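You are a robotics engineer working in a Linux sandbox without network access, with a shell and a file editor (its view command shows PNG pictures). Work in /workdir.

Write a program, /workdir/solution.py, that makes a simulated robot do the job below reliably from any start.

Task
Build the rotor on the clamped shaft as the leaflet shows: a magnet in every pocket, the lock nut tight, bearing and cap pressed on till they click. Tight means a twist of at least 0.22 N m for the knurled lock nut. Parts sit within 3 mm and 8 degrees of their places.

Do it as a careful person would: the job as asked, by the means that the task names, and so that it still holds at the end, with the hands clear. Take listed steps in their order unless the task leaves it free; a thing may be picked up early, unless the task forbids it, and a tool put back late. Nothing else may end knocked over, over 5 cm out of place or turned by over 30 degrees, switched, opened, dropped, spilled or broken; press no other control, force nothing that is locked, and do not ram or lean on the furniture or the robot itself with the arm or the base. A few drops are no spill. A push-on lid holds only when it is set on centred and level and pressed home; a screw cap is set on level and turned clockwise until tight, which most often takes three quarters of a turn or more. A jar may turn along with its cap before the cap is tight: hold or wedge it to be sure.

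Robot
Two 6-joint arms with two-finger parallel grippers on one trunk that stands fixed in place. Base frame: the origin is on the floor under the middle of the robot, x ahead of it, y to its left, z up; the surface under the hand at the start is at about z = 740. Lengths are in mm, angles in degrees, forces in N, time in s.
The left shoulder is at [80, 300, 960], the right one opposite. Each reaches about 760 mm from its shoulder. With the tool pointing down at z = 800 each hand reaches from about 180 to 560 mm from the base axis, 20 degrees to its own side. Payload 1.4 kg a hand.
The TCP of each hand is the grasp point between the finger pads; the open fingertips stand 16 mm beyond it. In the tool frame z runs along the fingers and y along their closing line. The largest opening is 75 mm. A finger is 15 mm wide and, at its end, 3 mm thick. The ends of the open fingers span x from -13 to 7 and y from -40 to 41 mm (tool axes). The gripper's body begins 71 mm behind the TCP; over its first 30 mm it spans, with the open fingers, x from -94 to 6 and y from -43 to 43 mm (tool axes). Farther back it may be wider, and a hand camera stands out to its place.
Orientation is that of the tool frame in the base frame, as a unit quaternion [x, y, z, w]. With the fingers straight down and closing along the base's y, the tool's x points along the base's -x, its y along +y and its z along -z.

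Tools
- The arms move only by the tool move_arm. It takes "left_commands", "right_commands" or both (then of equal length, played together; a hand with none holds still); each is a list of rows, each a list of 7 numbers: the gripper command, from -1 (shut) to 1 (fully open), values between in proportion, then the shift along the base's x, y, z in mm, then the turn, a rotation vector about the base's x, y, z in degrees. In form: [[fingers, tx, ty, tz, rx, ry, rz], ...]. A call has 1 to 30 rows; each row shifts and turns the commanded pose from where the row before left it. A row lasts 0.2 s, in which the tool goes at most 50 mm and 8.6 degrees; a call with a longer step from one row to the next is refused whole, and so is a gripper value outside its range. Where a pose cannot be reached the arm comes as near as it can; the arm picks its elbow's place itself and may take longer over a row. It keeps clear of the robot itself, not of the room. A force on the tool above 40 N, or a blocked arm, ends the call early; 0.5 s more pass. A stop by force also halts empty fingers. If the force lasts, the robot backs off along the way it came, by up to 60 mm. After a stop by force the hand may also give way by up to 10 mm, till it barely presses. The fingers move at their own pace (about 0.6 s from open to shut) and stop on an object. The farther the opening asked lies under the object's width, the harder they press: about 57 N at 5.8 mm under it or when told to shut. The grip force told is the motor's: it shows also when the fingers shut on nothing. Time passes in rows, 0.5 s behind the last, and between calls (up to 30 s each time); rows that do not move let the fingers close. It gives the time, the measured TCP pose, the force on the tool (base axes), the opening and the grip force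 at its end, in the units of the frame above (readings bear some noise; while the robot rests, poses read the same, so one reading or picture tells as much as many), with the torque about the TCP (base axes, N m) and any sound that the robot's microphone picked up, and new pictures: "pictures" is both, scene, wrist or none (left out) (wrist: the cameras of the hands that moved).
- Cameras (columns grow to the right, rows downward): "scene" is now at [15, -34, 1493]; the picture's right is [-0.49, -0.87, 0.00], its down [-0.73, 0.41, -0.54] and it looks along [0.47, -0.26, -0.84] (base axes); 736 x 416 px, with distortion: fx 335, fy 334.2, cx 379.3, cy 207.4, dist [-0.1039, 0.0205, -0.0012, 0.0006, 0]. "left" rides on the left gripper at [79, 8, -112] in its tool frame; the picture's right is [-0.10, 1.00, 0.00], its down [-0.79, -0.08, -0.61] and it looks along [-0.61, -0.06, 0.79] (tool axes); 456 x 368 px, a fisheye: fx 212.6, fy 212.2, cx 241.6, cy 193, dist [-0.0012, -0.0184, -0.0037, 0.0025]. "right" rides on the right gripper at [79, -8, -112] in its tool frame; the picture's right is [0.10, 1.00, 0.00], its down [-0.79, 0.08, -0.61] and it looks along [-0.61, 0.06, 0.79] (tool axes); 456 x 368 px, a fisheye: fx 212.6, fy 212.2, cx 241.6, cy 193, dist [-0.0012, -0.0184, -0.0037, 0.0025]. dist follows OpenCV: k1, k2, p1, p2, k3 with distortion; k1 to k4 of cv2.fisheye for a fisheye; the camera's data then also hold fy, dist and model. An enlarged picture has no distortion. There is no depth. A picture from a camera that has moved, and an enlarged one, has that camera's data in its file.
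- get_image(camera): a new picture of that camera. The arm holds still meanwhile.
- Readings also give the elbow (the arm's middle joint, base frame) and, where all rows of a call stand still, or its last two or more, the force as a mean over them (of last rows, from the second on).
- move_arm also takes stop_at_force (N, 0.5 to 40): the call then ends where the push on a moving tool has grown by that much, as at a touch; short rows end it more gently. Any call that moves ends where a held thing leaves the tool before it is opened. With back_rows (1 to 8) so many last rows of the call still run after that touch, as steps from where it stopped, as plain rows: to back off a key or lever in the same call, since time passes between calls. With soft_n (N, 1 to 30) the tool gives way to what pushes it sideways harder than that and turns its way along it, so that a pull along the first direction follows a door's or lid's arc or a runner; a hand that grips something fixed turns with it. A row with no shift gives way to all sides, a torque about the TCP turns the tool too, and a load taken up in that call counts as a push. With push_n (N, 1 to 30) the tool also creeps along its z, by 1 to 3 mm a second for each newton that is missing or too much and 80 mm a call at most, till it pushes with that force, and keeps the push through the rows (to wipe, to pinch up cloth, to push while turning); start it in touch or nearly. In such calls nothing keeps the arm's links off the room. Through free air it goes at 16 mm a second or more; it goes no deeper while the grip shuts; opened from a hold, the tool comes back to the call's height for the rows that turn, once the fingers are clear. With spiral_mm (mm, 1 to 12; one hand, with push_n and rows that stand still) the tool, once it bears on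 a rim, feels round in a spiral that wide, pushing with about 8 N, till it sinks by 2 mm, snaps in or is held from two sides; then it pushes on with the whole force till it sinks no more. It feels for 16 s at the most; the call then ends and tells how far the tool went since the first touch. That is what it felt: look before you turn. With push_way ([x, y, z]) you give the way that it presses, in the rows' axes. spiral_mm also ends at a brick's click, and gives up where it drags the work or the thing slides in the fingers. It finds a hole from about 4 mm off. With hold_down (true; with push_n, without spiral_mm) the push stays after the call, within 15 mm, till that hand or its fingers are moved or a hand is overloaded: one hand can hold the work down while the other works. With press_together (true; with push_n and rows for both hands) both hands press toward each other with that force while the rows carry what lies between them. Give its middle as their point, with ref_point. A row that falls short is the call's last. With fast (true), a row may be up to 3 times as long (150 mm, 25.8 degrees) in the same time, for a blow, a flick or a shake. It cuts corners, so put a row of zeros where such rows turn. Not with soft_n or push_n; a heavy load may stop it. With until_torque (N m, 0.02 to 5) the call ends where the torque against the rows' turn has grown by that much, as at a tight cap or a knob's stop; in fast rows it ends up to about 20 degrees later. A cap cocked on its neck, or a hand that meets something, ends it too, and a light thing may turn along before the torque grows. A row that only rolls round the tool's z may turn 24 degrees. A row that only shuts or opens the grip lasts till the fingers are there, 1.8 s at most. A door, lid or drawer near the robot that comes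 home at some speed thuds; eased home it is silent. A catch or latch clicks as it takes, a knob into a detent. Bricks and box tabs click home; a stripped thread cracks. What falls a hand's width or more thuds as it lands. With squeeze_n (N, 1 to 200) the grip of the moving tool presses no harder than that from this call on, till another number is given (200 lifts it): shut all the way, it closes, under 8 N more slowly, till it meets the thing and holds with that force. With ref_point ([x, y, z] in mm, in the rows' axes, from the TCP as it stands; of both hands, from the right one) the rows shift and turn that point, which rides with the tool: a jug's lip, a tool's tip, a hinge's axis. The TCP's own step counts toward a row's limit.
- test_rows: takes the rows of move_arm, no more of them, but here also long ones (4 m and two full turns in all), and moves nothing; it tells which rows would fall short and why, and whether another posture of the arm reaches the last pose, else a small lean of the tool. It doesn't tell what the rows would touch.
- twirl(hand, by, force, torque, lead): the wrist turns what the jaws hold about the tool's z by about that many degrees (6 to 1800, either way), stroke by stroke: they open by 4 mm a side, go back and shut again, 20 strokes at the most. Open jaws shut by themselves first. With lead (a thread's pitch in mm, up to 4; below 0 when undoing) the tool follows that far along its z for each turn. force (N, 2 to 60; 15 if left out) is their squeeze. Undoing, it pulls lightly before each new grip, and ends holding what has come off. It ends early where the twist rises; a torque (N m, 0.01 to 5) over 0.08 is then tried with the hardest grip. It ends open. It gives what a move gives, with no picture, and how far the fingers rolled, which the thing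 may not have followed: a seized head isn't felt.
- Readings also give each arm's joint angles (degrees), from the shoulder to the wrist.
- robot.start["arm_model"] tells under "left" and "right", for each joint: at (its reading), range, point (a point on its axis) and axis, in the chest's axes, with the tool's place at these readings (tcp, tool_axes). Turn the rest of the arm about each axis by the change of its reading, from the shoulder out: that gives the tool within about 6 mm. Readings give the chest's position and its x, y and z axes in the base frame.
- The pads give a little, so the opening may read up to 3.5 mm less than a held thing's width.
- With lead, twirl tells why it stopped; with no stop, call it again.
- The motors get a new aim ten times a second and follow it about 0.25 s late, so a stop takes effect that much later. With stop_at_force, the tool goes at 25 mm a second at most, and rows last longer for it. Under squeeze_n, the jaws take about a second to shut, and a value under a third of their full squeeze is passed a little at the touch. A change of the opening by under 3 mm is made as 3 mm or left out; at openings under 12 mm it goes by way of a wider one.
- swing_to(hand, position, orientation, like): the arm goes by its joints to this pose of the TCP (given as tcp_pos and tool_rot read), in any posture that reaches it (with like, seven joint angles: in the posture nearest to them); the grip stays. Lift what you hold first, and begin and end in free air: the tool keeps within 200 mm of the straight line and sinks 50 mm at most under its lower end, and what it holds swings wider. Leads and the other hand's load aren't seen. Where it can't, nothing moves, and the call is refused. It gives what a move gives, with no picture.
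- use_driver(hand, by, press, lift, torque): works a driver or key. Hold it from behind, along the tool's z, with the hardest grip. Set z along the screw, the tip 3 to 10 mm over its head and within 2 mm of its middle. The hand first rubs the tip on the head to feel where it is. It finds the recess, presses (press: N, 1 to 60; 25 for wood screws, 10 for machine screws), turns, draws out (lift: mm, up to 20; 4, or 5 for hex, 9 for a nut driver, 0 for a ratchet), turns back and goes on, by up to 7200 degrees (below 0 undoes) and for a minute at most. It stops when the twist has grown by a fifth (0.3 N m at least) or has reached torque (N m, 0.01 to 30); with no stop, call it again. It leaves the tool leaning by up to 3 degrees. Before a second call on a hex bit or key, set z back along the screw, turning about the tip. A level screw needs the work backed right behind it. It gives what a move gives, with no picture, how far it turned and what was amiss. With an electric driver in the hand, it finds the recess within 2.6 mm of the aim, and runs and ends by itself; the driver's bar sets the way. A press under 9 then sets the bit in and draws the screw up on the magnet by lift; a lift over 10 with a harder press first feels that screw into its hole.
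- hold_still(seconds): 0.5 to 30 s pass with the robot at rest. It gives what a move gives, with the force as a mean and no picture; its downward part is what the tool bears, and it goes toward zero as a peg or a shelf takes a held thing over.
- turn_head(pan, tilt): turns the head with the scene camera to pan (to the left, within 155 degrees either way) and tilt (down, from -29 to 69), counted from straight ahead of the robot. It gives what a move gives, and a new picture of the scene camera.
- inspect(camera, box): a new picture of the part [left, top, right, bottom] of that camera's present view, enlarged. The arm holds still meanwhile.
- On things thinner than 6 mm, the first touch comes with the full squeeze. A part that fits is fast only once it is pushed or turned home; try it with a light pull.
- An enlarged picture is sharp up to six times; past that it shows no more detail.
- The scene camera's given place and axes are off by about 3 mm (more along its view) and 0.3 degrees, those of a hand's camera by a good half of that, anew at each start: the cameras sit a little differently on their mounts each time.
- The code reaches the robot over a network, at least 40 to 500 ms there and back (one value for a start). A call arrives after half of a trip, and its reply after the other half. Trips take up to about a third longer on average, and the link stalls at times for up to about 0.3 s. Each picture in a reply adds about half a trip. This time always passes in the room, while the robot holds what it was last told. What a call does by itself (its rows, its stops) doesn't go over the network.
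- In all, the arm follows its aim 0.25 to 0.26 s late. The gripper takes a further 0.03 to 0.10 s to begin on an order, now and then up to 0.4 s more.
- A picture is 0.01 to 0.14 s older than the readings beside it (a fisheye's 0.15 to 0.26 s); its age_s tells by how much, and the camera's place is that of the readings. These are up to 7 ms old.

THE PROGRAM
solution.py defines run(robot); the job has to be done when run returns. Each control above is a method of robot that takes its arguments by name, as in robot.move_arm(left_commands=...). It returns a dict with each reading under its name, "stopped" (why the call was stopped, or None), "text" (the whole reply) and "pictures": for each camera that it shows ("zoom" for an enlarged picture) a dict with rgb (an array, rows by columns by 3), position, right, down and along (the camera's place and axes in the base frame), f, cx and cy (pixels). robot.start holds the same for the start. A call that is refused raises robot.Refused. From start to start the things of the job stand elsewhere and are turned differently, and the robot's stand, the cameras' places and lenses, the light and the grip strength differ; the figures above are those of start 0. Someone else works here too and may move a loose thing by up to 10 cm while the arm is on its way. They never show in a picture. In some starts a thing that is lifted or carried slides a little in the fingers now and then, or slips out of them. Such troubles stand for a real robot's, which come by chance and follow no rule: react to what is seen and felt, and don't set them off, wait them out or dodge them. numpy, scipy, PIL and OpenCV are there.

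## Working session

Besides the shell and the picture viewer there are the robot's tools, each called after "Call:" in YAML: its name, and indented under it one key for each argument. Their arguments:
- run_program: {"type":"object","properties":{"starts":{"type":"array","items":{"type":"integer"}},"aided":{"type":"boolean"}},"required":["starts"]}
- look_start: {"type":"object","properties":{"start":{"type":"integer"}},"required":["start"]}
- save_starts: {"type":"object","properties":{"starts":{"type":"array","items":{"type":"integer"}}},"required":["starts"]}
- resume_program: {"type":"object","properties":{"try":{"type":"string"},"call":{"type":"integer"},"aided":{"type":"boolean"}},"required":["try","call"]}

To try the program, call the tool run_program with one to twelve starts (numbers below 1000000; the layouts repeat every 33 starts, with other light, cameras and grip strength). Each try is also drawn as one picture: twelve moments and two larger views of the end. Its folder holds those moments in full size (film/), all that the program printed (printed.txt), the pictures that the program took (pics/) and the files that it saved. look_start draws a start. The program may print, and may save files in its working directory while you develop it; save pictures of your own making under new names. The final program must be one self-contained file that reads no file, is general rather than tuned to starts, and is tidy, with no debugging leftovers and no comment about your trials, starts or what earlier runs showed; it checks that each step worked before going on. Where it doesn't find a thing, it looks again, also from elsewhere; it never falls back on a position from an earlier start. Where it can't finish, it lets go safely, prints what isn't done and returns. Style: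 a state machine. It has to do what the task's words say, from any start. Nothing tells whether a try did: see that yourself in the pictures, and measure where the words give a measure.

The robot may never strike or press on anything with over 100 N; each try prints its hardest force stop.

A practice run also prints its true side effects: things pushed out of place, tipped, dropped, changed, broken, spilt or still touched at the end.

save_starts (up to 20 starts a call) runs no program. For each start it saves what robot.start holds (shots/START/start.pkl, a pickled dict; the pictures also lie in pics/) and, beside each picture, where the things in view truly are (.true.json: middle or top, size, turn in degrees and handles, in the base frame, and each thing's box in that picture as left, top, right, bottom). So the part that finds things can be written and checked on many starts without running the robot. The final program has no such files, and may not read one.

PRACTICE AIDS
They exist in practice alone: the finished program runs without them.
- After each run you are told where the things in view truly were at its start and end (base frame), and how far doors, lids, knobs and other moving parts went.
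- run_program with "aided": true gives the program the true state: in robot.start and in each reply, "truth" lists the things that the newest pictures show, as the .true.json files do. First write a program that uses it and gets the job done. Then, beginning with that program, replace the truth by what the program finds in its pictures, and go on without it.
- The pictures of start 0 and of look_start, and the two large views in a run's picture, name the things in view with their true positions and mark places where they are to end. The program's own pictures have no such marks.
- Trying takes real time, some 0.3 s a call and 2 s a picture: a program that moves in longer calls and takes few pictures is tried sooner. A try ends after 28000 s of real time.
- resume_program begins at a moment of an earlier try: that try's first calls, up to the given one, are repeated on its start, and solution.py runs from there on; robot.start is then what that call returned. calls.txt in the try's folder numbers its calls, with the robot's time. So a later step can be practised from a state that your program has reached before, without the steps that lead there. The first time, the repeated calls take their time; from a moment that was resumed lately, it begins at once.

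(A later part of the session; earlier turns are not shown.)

```bash
cd /workdir; sed -n 121,146p runs/065_start40/log.txt | cut -c1-330; echo; cat src/p5_arm.py
```

```text
172 t444 move_ l n2 g-1.00 [0.0, -0.0, -2.0, -0.0, -0.0, 0.0]  p[451.6, 72.8, 913.0] F[0.3, -0.6, -2.8] T[0.07, -0.01, -0.01] w57.4 
176 t446 move_ l n2 g-1.00 [2.5, -1.5, 3.1, -0.5, -0.9, -0.2]  p[452.9, 72.4, 913.2] F[-2.4, 1.7, -4.3] T[0.0, 0.0, 0.02] w57.4 
177 t447 move_ l n2 g-1.00 [2.0, -1.4, -13.5, -0.2, -0.8, 0.1]  p[453.9, 69.8, 897.3] F[0.4, -0.5, -3.2] T[0.0, -0.02, -0.02] w57.4 
178 t448 move_ l n2 g-1.00 [1.2, 0.7, -9.4, 0.1, -0.4, 0.2]  p[455.1, 70.1, 888.1] F[0.9, -0.1, -4.0] T[0.02, 0.04, -0.02] w57.4 
179 t449 move_ l n2 g-1.00 [0.3, 0.4, -7.7, 0.1, 0.1, 0.1]  p[455.9, 70.3, 882.7] F[0.1, -0.6, -2.6] T[-0.01, 0.0, 0.01] w57.4 
180 t451 move_ l n5 g-1.00 [-0.1, 0.2, -12.3, 0.2, 0.2, 0.1]  p[455.4, 70.7, 873.6] F[-0.1, 0.1, -2.9] T[-0.03, 0.02, 0.01] w57.4 
181 t452 move_ l n2 g-1.00 [-5.6, 2.1, 0.4, -0.0, 0.2, 3.0]  p[453.8, 72.2, 868.1] F[-1.2, 1.0, -4.9] T[-0.02, 0.02, -0.04] w57.4 
182 t455 move_ l n13 g-1.00 [7.7, -3.3, -59.3, 0.0, -0.2, -3.0]  p[455.3, 72.0, 818.6] F[-0.7, 0.3, 0.9] T[-0.06, 0.08, -0.02] w57.4 
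183 t456 move_ l n1 g-1.00 [-6.6, 2.8, -4.9, 0.8, 1.6, 0.2]  p[455.5, 72.5, 819.1] F[2.2, -1.9, 0.8] T[0.02, 0.05, -0.01] w57.4 
184 t457 move_ l n1 g0.81 [0.0, 0.0, 0.0, 0.0, 0.0, 0.0]  p[455.0, 71.6, 818.5] F[-0.7, 0.9, 0.6] T[-0.01, 0.04, -0.02] w68.4 
185 t458 move_ l n4 g0.81 [1.7, -1.5, 20.3, -0.4, -0.5, -0.0]  p[456.1, 71.6, 831.5] F[2.3, -1.9, 0.3] T[0.01, -0.02, -0.02] w68.4 
186 t460 move_ l n4 g0.81 [0.4, 0.4, 26.1, 0.0, -0.1, 0.2]  p[456.9, 69.7, 858.8] F[3.7, -1.0, -0.5] T[0.02, -0.01, -0.01] w68.4 
187 t461 move_ l n4 g0.81 [0.4, -1.7, 20.6, -0.2, -0.4, -0.3]  p[457.8, 69.5, 879.0] F[0.7, -0.5, 0.5] T[0.01, -0.04, 0.01] w68.4 
190 t463 move_ l n3 g0.81 [-0.9, 0.8, 49.2, 0.2, 0.5, 0.1]  p[458.5, 69.9, 931.6] F[-3.4, 1.3, -1.8] T[-0.03, -0.04, 0.0] w68.4 
191 t494 move_ l n1 g-0.20 [0.0, 0.0, 0.0, 0.0, 0.0, 0.0]  p[458.8, 69.5, 932.8] F[0.0, -0.5, 1.0] T[0.02, 0.01, -0.01] w30.2 
192 t500 move_ l n27 g-0.20 [72.7, 88.7, -82.3, 4.4, 16.7, 111.3]  p[529.0, 157.0, 851.3] F[-0.1, 0.7, 0.2] T[0.0, 0.0, 0.0] w30.2 
194 t501 move_ l n1 g-0.20 [-1.4, 2.9, 2.7, 0.1, 0.0, 0.1]  p[526.7, 159.7, 850.2] F[6.5, -1.6, -0.3] T[-0.01, 0.06, -0.01] w30.2 
195 t502 move_ l n3 g-0.20 [0.6, -0.1, -35.0, -0.0, -0.0, -0.0]  p[530.4, 158.6, 823.5] F[0.2, -0.4, -0.2] T[0.02, -0.01, -0.01] w30.2 
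196 t503 move_ l n3 g-0.20 [-1.3, 2.3, -16.6, 0.2, 0.3, -0.1]  p[528.4, 162.1, 805.1] F[4.1, -1.4, 0.8] T[-0.01, 0.07, 0.02] w30.2 
197 t504 move_ l n3 g-0.20 [0.6, -0.6, -11.2, 0.0, 0.1, 0.0]  p[529.7, 161.4, 795.7] F[-0.1, -0.2, 0.6] T[-0.02, 0.05, 0.01] w30.2 
199 t506 move_ l n3 g-0.20 [-1.8, -0.9, -9.0, 0.1, 0.3, -0.0]  p[526.3, 161.3, 784.4] F[-1.0, 0.6, 1.4] T[0.01, 0.0, 0.0] w30.2 
200 t507 move_ l n2 g-0.20 [1.3, -0.7, -4.5, 0.1, -0.1, 0.1]  p[527.7, 161.8, 778.7] F[-5.7, 1.2, -0.2] T[-0.02, -0.01, 0.02] w30.2 
201 t508 move_ l n1 g-1.00 [0.0, 0.0, 0.0, 0.0, 0.0, 0.0]  p[528.6, 160.5, 777.9] F[-0.1, -0.1, 1.0] T[-0.01, 0.0, -0.01] w16.8 
202 t510 move_ l n5 g-1.00 [2.5, -1.4, 37.8, -0.3, -0.9, -0.1]  p[529.1, 159.2, 809.3] F[-5.5, 2.1, -0.8] T[-0.01, -0.07, 0.0] w16.8 
203 t511 move_ l n6 g-1.00 [-2.4, -0.6, 118.4, -1.7, -6.7, 0.0]  p[527.3, 158.8, 932.5] F[4.1, -1.5, 0.6] T[0.0, 0.02, 0.02] w16.8 
205 t517 move_ l n23 g-1.00 [-85.4, -109.5, -67.9, 4.6, 3.3, -142.3]  p[443.1, 50.6, 869.0] F[0.7, 0.3, -0.9] T[-0.01, 0.01, 0.01] w16.8 

# ---------------------------------------------------------------------- arms

TRAVEL_HEIGHT = 935.0
SLAB_FRONT, SLAB_END, SLAB_BOTTOM, SLAB_TOP = 168.0, 444.0, 790.0, 868.0  # the trunk's slab, with a berth
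STIFFNESS = np.array([1500.0, 1500.0, 1500.0, 175.0, 175.0, 175.0])  # N mm a degree
ERROR_SIZES = np.r_[[3.0] * 6, [7.0] * 3, [1.7] * 3, [0.2] * 3]


@lru_cache
def hand_points(opening, side):
    """Points on the fingers, the gripper's body, the wrist and the camera, in the tool frame."""
    points, spacing = [], 4 if opening < 20 else 12
    for z in np.r_[np.arange(16, -61, -0.4 * spacing - 2), -75, -95]:
        rear = np.interp(z, [-48, -36, -20, 0, 16], [-90, -62, -42, -21, -5])
        thick = np.interp(z, [-70, -40, -15, 0, 16], [28, 17, 8, 4, 3])
        points += [[x, way * (opening / 2 + out), z] for x in np.linspace(rear, 6.5, 2 + int((6.5 - rear) / spacing))
                   for out in (0, thick) for way in (1, -1)]
    points += [[x, y, -71] for x in np.linspace(-94, 6, 9) for y in np.linspace(-43, 43, 9)]
    points += [[x, y, z] for x in (-94, -44, 6) for y in (-48, 0, 48) for z in (-110, -170, -240)]
    points += [[x, 0, -114] for x in range(15, 70, 12)]
    points += [[83 + x, 8 * side + y, -118 + z] for x, z in ((-18, 0), (0, 18), (18, 0)) for y in (-14, 0, 14)]
    return np.array(points, float)


def trunk_depth(tool, hand):
    """How far a hand has to go forward to clear the slab that carries the arms."""
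    x, y, z = apply(tool, hand).T
    return np.max(SLAB_FRONT - x, where=(np.abs(y) < SLAB_END) & (z > SLAB_BOTTOM) & (z < SLAB_TOP), initial=0.0)


def behind_trunk(eye, point):
    """How deep the line of sight from a hand camera to a point on the bench cuts into the slab."""
    x, y, _ = point + (eye - point) * min(1.0, (SLAB_TOP - point[2]) / max(eye[2] - point[2], 1.0))
    return max(0.0, min(SLAB_FRONT - x, SLAB_END + 10 - abs(y)))


class Setback(Exception):
    """A step went wrong; the hand is to be cleared and the bench looked over again."""


class Arm:
    """An arm with its hand camera.

    The joint readings are off by nearly constant angles. These, the shoulder's place as the head sees it and the
    camera's seat are estimated from views of the plate. Poses given to and by this class are corrected ones.
    """

    def __init__(self, robot, side):
        self.robot, self.side, self.name = robot, side, "left" if side > 0 else "right"
        self.lens = robot.start["pictures"][self.name]
        self.errors = np.zeros(15)
        self.sightings = []
        self.sag = np.zeros(6)
        self.note(robot.start)
        self.command = self.reading
        self.mount = inv(self.reading) @ camera_pose(self.lens)
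        self.jaws = self.width

    def note(self, reply):
        self.reply = reply
        turn = Rotation.from_quat(reply[self.name + "_tool_rot"]).as_matrix()
        self.reading = make_pose(turn, reply[self.name + "_tcp_pos"])
        self.width = reply[self.name + "_grip_width"]
        self.force = np.array(reply[self.name + "_contact_force"])
        return reply

    def corrected(self, reading, errors=None):
        errors = self.errors if errors is None else errors
        return shift(*errors[6:9]) @ forward(self.side, inverse(self.side, reading) + errors[:6])

    def pose(self):
        return self.corrected(self.reading)

    def seat(self, errors=None):
        """The camera's pose in the tool frame."""
        return self.mount @ nudge(np.eye(4), (self.errors if errors is None else errors)[9:])

    def joints_for(self, pose):
        return inverse(self.side, make_pose(pose[:3, :3], pose[:3, 3] - self.errors[6:9])) - self.errors[:6]

    def margin(self, pose):
        return spare_angle(self.joints_for(pose))

    def add_sighting(self, shot, seen, known):
        """Refines the errors by a shot in which a thing with the known pose appeared at the seen pose."""
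        self.sightings.append((shot.reading, inv(shot.pose) @ seen, known))

        def misses(errors):
            steps = [step_between(pose, self.corrected(reading, errors) @ self.seat(errors) @ relative)
                     for reading, relative, pose in self.sightings]
            return np.r_[(np.array(steps) / [0.8, 0.8, 1.0, 0.4, 0.4, 0.3]).ravel(), errors / ERROR_SIZES]

        self.errors = least_squares(misses, self.errors, loss="soft_l1", f_scale=2.0, x_scale=ERROR_SIZES).x

    def look(self, points):
        """An enlarged shot of the hand camera that takes in the given points."""
        height, width = self.lens["rgb"].shape[:2]
        at = lens_pixels(self.lens, apply(inv(self.pose() @ self.seat()), points))
        half = np.clip(np.ptp(at, axis=0).max() / 2, 30, 150)
        x, y = np.clip((at.min(0) + at.max(0)) / 2, half, [width - half, height - half])
        box = [float(x - half), float(y - half), float(x + half), float(y + half)]
        picture = self.robot.inspect(camera=self.name, box=box)["pictures"]["zoom"]
        reading = camera_pose(picture) @ inv(self.mount)
        shot = Shot(picture, self.corrected(reading) @ self.seat())
        shot.reading, shot.tool = reading, self.corrected(reading)
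        return shot

    def look_at(self, point, radius):
        return self.look(np.asarray(point) + radius * np.vstack([np.eye(3), -np.eye(3)]))

    def row(self, step=(0.0,) * 6):
        return [float(np.clip(self.jaws / 37.5 - 1, -1, 1)), *map(float, step)]

    def send(self, rows, **options):
        return self.note(self.robot.move_arm(**{self.name + "_commands": rows}, **options))

    def drive(self, commands, speed=150.0, rest=0, **options):
        """Runs through uncorrected poses at speed (mm a second)."""
        rows, last = [], self.command
        for command in commands:
            step = step_between(last, command)
            count = int(np.ceil(max(np.linalg.norm(step[:3]) / min(0.2 * speed, 48),
                                    np.linalg.norm(step[3:]) / min(0.1 * speed, 8), 1e-6)))
            rows += [self.row(step / count)] * count
            last = command
        rows += [self.row()] * rest
        self.command = last
        for first in range(0, len(rows), 30):
            reply = self.send(rows[first:first + 30], **options)
            if reply["stopped"]:
                self.command = self.reading
                if not options:
                    raise Setback("the %s arm was stopped: %s" % (self.name, reply["stopped"]))
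                break
            if any("out of reach" in key for key in reply):
                self.command = forward(self.side, inverse(self.side, self.reading) + self.sag)
                raise Setback("the %s arm fell short" % self.name)
        return reply

    def off_trunk(self, pose):
        return shift(trunk_depth(pose, hand_points(round(max(self.jaws, self.width)), self.side))) @ pose

    def move(self, *poses, lead=0.0, **options):
        """Runs through poses; the joints are aimed lead degrees beyond them."""
        commands = []
        for pose in poses:
            aim = self.joints_for(self.off_trunk(pose)) + self.sag + lead
            command = self.tipped(self.off_trunk(forward(self.side, aim)), range(-12, 13),
                                  lambda other: spare_angle(inverse(self.side, other), 6) > 0)
            commands.append(forward(self.side, np.clip(aim, JOINT_LOW, JOINT_HIGH)) if command is None else command)
        return self.drive(commands, **options)

    def press(self, pose, point, force, **options):
        """Makes the soft joints push with a force at a point of the tool frame, where the tool is held at pose."""
        joints = self.joints_for(pose)
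        ends = [apply(forward(self.side, joints + change), point) for change in np.vstack([np.eye(6), -np.eye(6)])]
        torques = np.degrees((np.array(ends[:6]) - ends[6:]) / 2 @ force)
        return self.move(pose, lead=torques / STIFFNESS, speed=25.0, **options)

    def steer(self, pose, speed=40.0, gain=0.8):
        """Moves through free air, and learns how far the soft joints trail."""
        self.move(pose, speed=speed, rest=1)
        if self.margin(pose) > -3:
            trail = self.joints_for(self.off_trunk(pose)) - inverse(self.side, self.reading)
            self.sag = np.clip(self.sag + gain * trail, -4, 4)

    def descend(self, pose, heights):
        """Comes down over a pose in stages, each of which corrects the next."""
        for height in heights:
            for _ in range(3):
                self.steer(raised(pose, height), speed=max(30.0, 3.0 * height))
                short = self.pose()[2, 3] - pose[2, 3] - height
                if short < (7 if height else 1.2):
                    break
            if short > 7:
                raise Setback("something is in the way of the %s hand" % self.name)

    def lift(self, height, speed=40.0):
        """Goes straight up, allowing for the friction of the joints that turn back."""
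        pose = self.pose()
        goal = self.within_reach(raised(pose, height))
        goal = raised(pose, height) if goal is None else goal
        lead = 0.7 * np.tanh((self.joints_for(goal) - self.joints_for(pose)) / (0.015 * height))
        self.move(goal, lead=lead, speed=speed)

    def relax(self):
        """Takes the strain out of the joints."""
        self.sag[:] = 0
        self.move(self.pose())

    def route(self, start, end):
        """Poses on the way by the joints, kept from dipping under the straight line."""
        first, last = self.joints_for(start), self.joints_for(end)
        poses = []
        for part in np.linspace(0, 1, 2 + int(np.abs(last - first).max() / 7))[1:]:
            pose = self.corrected(forward(self.side, first + part * (last - first)))
            lifted = raised(pose, max(0.0, start[2, 3] + part * (end[2, 3] - start[2, 3]) - pose[2, 3]))
            poses.append(lifted if self.margin(lifted) > 0 else pose)
        return poses

    def travel(self, pose):
        return self.move(*self.route(self.pose(), pose), speed=200.0)

    def tipped(self, pose, tips, will_do):
        """The pose, tipped towards or away from the shoulder as little as it takes; or None."""
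        axis = unit(np.cross(pos(pose) - shoulder(self.side), UP))
        poses = (nudge(pose, np.r_[0, 0, 0, tip * axis]) for tip in sorted(tips, key=abs))
        return next(filter(will_do, poses), None)

    def within_reach(self, pose):
        return self.tipped(pose, range(-32, 49, 4), lambda other: self.margin(other) > 1)

    def column(self, pose, step=25.0):
        """Poses from just over this one up to the height of travel."""
        rise = max(TRAVEL_HEIGHT - pose[2, 3], 10.0)
        count, poses = int(np.ceil(rise / step)), [pose]
        for _ in range(count):
            poses.append(self.off_trunk(raised(poses[-1], rise / count)))
        return [self.within_reach(pose) for pose in poses[1:]]

    def radial(self, point):
        return heading(np.asarray(point) - shoulder(self.side))

    def calibrate(self, plate):
        """Looks at the plate in several postures. Tells whether the views agree."""
        middle, good = apply(plate, [0, 0, 10]), 0
        for turn, lean in [(0, 5), (-60, 15), (-35, 0), (0, 28), (35, 0), (70, 15)]:
            views = [shift(*rot_z(self.radial(middle))[:3, 0] * -back)
                     @ tool_pose(middle + 185 * UP, self.radial(middle) + turn, lean) @ shift(50.0)
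                     for back in range(0, 400, 15)]
            view = next((view for view in views if self.margin(view) > 4), None)
            if view is None:
                continue
            self.travel(view)
            first = not self.sightings
            shot = self.look_at(middle, 125 if first else 90)
            match = find_plate(shot, plate, 70 if first else 35, (-8, -4, 0, 4, 8), [15, 15, 15, 5, 5, 5])
            if match.share > 0.65:
                self.add_sighting(shot, match.pose, plate)
                good += 1
        return good >= 3

    def swing(self, pose):
        joints = self.joints_for(pose)
        self.command = forward(self.side, joints)
        return self.note(self.robot.swing_to(
            hand=self.name, position=pos(self.command).tolist(), like=np.insert(joints, 2, 0.0).tolist(),
            orientation=Rotation.from_matrix(self.command[:3, :3]).as_quat().tolist()))

    def set_jaws(self, width, **options):
        self.jaws = width
        return self.send([self.row()], **options)

    def holds(self, width):
        """Whether the jaws stand as they do when shut on a thing this wide."""
        return abs(self.width + 1 - width) < min(3.0, 0.4 * width)

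    def parking(self):
        """A pose beside the robot, out of the head's view."""
        return tool_pose([130, 560 * self.side, 960], 75 * self.side)
```

```bash
cd /workdir; grep -E "^(11[5-9]|12[0-9]|13[0-9]|14[0-6]) " runs/065_start40/log.txt | cut -c1-200; echo; grep -E "^(10[3-9]|11[0-9]|12[0-9]) " runs/065_start47/log.txt | cut -c1-200;  awk '$1>=100 && $1<=135' runs/065_start47/notes.txt | cut -c1-150
```

```text
115 t316 move_ r n1 g-1.00 [0.0, 0.0, 0.0, 0.0, 0.0, 0.0]  p[590.1, -77.2, 768.2] F[1.3, 0.5, 1.0] T[-0.05, 0.14, 0.04] w57.4 
116 t318 move_ r n6 g-1.00 [1.6, 0.7, 40.0, 0.2, -0.7, -0.1]  p[579.1, -81.4, 782.2] F[5.4, 1.5, -3.4] T[-0.02, 0.06, 0.04] w57.4 
117 t320 move_ r n7 g-1.00 [-13.4, -5.1, 124.7, 1.8, -4.1, 0.1]  p[572.6, -85.7, 908.9] F[-2.1, -0.6, -4.2] T[0.01, -0.02, -0.01] w57.4 
119 t323 move_ r n13 g-1.00 [-124.4, 146.0, -8.4, -5.3, 2.0, -47.3]  p[457.9, 39.0, 906.3] F[2.3, -2.0, -1.3] T[-0.07, 0.0, 0.01] w57.4 
120 t324 move_ r n2 g-1.00 [0.0, 0.0, -2.0, 0.0, -0.0, 0.0]  p[457.9, 39.0, 906.2] F[3.3, -2.3, -1.0] T[-0.03, 0.0, -0.05] w57.4 
124 t326 move_ r n2 g-1.00 [-7.1, 24.6, 9.9, 3.7, -1.0, 1.1]  p[456.4, 40.8, 907.5] F[0.8, -7.6, -4.6] T[-0.17, -0.06, -0.06] w57.4 
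125 t327 move_ r n2 g-1.00 [-4.8, 22.1, -6.3, 4.2, -0.5, 1.4]  p[455.4, 41.9, 906.9] F[3.5, -8.6, 0.8] T[-0.1, 0.01, -0.05] w57.4 
126 t328 move_ r n2 g-1.00 [-7.9, 7.2, -18.7, -0.1, 0.6, 0.4]  p[453.6, 42.7, 906.0] F[2.3, -11.0, 4.3] T[-0.09, 0.03, -0.02] w57.4 
127 t329 move_ r n2 g-1.00 [-3.4, -0.1, -15.3, -1.1, 1.2, -0.3]  p[453.4, 42.7, 905.5] F[0.6, -12.9, 7.2] T[0.03, 0.01, 0.0] w57.4 
128 t330 move_ r n2 g-1.00 [-3.0, -1.5, -14.7, -1.1, 1.2, -0.2]  p[453.7, 42.2, 902.0] F[-0.5, -13.6, 9.5] T[0.04, -0.07, -0.03] w57.4 
129 t331 move_ r n3 g-1.00 [26.4, -75.2, 26.4, -12.9, -3.9, -4.9]  p[452.6, 33.5, 897.5] F[-2.1, -3.2, -4.4] T[-0.04, -0.01, 0.01] w57.4 
130 t332 move_ r n2 g-1.00 [-1.7, -9.4, 6.3, -2.3, 1.2, -0.7]  p[447.3, 29.5, 894.4] F[-4.2, -4.0, -4.7] T[0.04, -0.01, 0.02] w57.4 
131 t333 move_ r n1 g-1.00 [-4.7, -3.3, -13.9, -1.4, 2.0, -0.2]  p[442.2, 27.6, 883.8] F[3.6, 5.1, -1.4] T[-0.05, 0.02, 0.01] w57.4 
132 t334 move_ r n1 g-1.00 [-5.1, -1.9, -10.6, -0.7, 1.8, 0.3]  p[438.1, 24.9, 872.8] F[2.8, 1.9, -2.8] T[-0.05, 0.03, -0.04] w57.4 
133 t335 move_ r n2 g-1.00 [-4.6, -3.2, 2.2, -1.2, 1.9, -0.1]  p[434.6, 22.5, 875.3] F[2.6, 3.5, -2.7] T[-0.01, -0.01, -0.06] w57.4 
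134 t336 move_ r n2 g-1.00 [-4.2, -3.1, 11.7, -1.1, 2.0, 0.0]  p[430.8, 19.8, 885.7] F[-5.0, -4.8, -4.4] T[0.0, -0.01, -0.01] w57.4 
135 t337 move_ r n1 g-1.00 [-2.6, -1.5, -12.0, -0.7, 1.5, -0.1]  p[428.6, 20.1, 877.7] F[4.0, 4.7, -2.2] T[-0.02, 0.06, -0.01] w57.4 
136 t338 move_ r n1 g-1.00 [-2.2, 0.3, -8.0, -0.3, 1.1, 0.0]  p[426.4, 20.2, 868.2] F[-0.7, 0.0, -3.3] T[0.02, -0.03, -0.03] w57.4 
137 t338 move_ r n1 g-1.00 [-3.4, -1.2, -0.2, -1.1, 1.9, 0.1]  p[423.4, 18.3, 867.9] F[0.1, -0.9, -3.4] T[0.0, -0.01, -0.01] w57.4 
138 t339 move_ r n1 g-1.00 [-1.8, -0.6, -9.6, -0.2, 0.8, -0.0]  p[421.3, 17.6, 856.6] F[-1.5, -1.1, -2.6] T[0.01, -0.01, -0.01] w57.4 
139 t340 move_ r n1 g-1.00 [-2.1, -0.7, -11.3, -0.8, 1.1, -0.0]  p[420.6, 18.5, 849.3] F[-0.1, 0.8, -2.6] T[0.0, 0.03, 0.02] w57.4 
140 t341 move_ r n2 g-1.00 [0.1, 2.4, 7.0, 2.7, -3.2, 0.0]  p[417.0, 17.5, 846.6] F[1.6, 2.7, -3.3] T[0.02, 0.03, 0.03] w57.4 
141 t342 move_ r n1 g-1.00 [-4.4, -2.5, -17.0, -0.9, 1.9, -0.3]  p[414.2, 15.5, 837.1] F[-3.5, -4.4, -3.3] T[0.0, -0.05, 0.03] w57.4 
142 t343 move_ r n1 g-1.00 [-2.8, -2.0, -9.5, -0.5, 1.0, -0.3]  p[411.6, 15.7, 829.1] F[0.3, 1.1, 0.0] T[0.06, -0.14, 0.1] w57.4 
143 t344 move_ r n3 g-1.00 [-1.7, 1.1, 12.5, 0.5, 0.1, 0.1]  p[409.9, 15.9, 835.2] F[-0.9, 0.5, -3.1] T[0.03, 0.0, 0.01] w57.4 
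144 t345 move_ r n3 g-1.00 [-2.4, -0.6, 17.4, -0.3, 0.7, -0.1]  p[410.8, 15.7, 856.6] F[3.2, 3.1, -3.2] T[0.01, 0.03, -0.02] w57.4 
145 t346 move_ r n3 g-1.00 [0.7, -0.4, 63.2, 5.6, -5.9, -0.3]  p[408.9, 15.3, 917.0] F[1.4, 0.6, -3.7] T[0.02, 0.02, 0.0] w57.4 

103 t288 move_ l n17 g-1.00 [-73.7, -11.1, -6.4, -11.0, 8.2, -88.7]  p[467.4, 8.1, 906.8] F[1.5, 4.0, -2.8] T[0.04, -0.06, 0.02] w57.4 
104 t289 move_ l n2 g-1.00 [-0.0, 0.0, -2.0, 0.0, 0.0, -0.0]  p[467.4, 8.1, 906.8] F[3.6, 1.8, -0.4] T[0.06, -0.01, 0.0] w57.4 
108 t293 move_ l n2 g-1.00 [-14.4, -18.9, 10.5, -4.0, 1.4, -1.9]  p[466.0, 7.3, 907.0] F[6.1, 6.1, -2.1] T[0.11, -0.08, -0.04] w57.4 
109 t294 move_ l n2 g-1.00 [-6.1, -9.3, -10.2, -0.5, -0.5, -1.0]  p[464.8, 6.7, 906.4] F[6.4, 8.1, 0.8] T[0.08, -0.08, 0.0] w57.4 
110 t295 move_ l n2 g-1.00 [-5.4, -9.0, -18.3, 0.1, 0.2, -0.9]  p[463.8, 6.1, 905.6] F[6.7, 10.8, 7.0] T[0.03, 0.11, -0.03] w57.4 
111 t296 move_ l n2 g-1.00 [-1.5, -4.3, -15.6, 0.2, 0.4, -0.3]  p[463.2, 5.5, 904.5] F[3.9, 12.8, 9.0] T[-0.01, 0.11, -0.11] w57.4 
112 t298 move_ l n2 g-1.00 [-0.2, 0.2, -15.4, 0.7, 0.9, -0.1]  p[463.5, 5.1, 903.9] F[-0.4, 17.2, 13.0] T[-0.06, 0.11, -0.13] w57.4 
113 t299 move_ l n3 g-1.00 [37.3, 60.7, 32.9, 7.9, -5.9, 6.0]  p[467.4, 9.3, 905.1] F[-4.7, 1.9, -1.3] T[-0.09, -0.02, 0.06] w57.4 
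114 t300 move_ l n2 g-1.00 [3.2, 4.6, 10.5, 0.6, -0.0, 0.6]  p[461.0, 15.1, 901.8] F[-1.6, 1.4, -3.8] T[0.06, 0.03, 0.0] w57.4 
115 t302 move_ l n1 g-1.00 [-5.7, 5.4, -12.6, 1.7, 1.6, 0.2]  p[457.2, 19.5, 891.0] F[-5.4, 3.2, -5.2] T[-0.02, -0.1, -0.04] w57.4 
116 t303 move_ l n1 g-1.00 [-3.8, 4.4, -10.8, 1.3, 1.4, 0.3]  p[452.8, 23.3, 881.3] F[2.2, -0.7, -2.9] T[0.0, 0.04, 0.02] w57.4 
117 t304 move_ l n2 g-1.00 [-5.0, 4.2, 1.3, 1.4, 1.7, -0.1]  p[448.4, 26.8, 882.7] F[-4.5, 2.0, -4.0] T[-0.03, -0.01, 0.0] w57.4 
118 t305 move_ l n2 g-1.00 [-4.6, 3.6, 13.0, 1.4, 1.6, -0.1]  p[446.0, 30.9, 896.7] F[-2.8, 1.6, -4.7] T[0.0, 0.01, 0.04] w57.4 
119 t306 move_ l n3 g-1.00 [-0.8, 3.2, 26.1, -1.8, -2.7, 0.1]  p[443.6, 33.4, 914.4] F[-0.7, -0.2, -3.2] T[-0.04, 0.0, 0.02] w57.4 
120 t308 move_ l n1 g-1.00 [-3.1, 2.9, -17.0, 1.7, 1.8, 0.0]  p[441.1, 35.4, 907.9] F[-0.7, -0.4, -2.5] T[-0.01, 0.04, 0.01] w57.4 
121 t309 move_ l n1 g-1.00 [-2.5, 2.0, -6.5, 0.7, 0.9, 0.0]  p[439.1, 37.4, 900.1] F[5.1, -4.6, -2.0] T[0.06, 0.07, 0.01] w57.4 
122 t310 move_ l n1 g-1.00 [-2.8, 2.5, 1.9, 1.2, 1.4, -0.1]  p[436.6, 40.6, 901.4] F[-5.0, 2.4, -4.3] T[-0.03, 0.0, 0.03] w57.4 
123 t311 move_ l n3 g-1.00 [-0.9, 2.4, 18.2, -2.2, -3.0, 0.1]  p[435.8, 41.5, 914.4] F[-2.8, 1.9, -3.9] T[0.06, -0.05, 0.05] w57.4 
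124 t312 move_ l n1 g-1.00 [-2.3, 1.7, -0.9, 1.8, 2.3, -0.0]  p[433.1, 42.0, 920.2] F[-6.2, 4.0, -5.6] T[-0.1, -0.03, -0.05] w57.4 
126 t330 move_ l n16 g-1.00 [-170.9, -13.1, -117.4, -14.5, -0.1, -31.8]  p[266.4, 29.5, 861.3] F[2.9, -1.9, -0.2] T[0.07, 0.01, -0.03] w0.0 {'stopped': 'stopped in row 13 (left hand): the held thing l
127 t331 move_ l n1 g-1.00 [-0.0, 0.0, 0.0, -0.0, 0.0, 0.0]  p[266.7, 29.8, 861.2] F[0.3, 0.0, 0.0] T[0.0, 0.01, 0.01] w0.0 
128 t333 move_ l n4 g-1.00 [1.9, -1.2, 18.6, -0.5, -0.5, 0.1]  p[267.6, 29.3, 876.4] F[0.2, 0.2, -0.1] T[-0.02, 0.01, 0.01] w0.0 
129 t334 move_ l n4 g-1.00 [0.5, -0.1, 28.3, -0.3, -0.2, 0.1]  p[269.4, 26.8, 903.7] F[-0.2, 0.4, -0.7] T[-0.04, -0.03, 0.01] w0.0 
101 == carry 18
102 held 1.00 [-1.1 -0.1 0.4 y0.0 t-0.1,-0.1]
102 carry 0.76 None 0
102 == slide_on 18
105 held 1.00 [0.0 -0.0 -0.1 y0.0 t0.0,-0.0]
106 plate 0.78 [2.6 3.0 1.8 y-0.4 t-0.1,-0.1]
107 seated disc 0.48 [-0.2 -0.7 0.0 y0.0 t0.0,-0.0]
112 SETBACK something is in the way of the left hand
112 == recover 18
115 SETBACK the left hand is caught
115 == recover 18
120 SETBACK the left hand is caught
120 == recover 18
124 == carry 18
125 held 1.00 [-0.2 -0.1 0.2 y0.3 t0.3,-0.2]
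125 == put_down 18
126 SETBACK the left arm was stopped: stopped in row 13 (left hand): the held thing left the tool; the commanded pose is now the measured one
126 == recover 18
133 == take_stock 18
```

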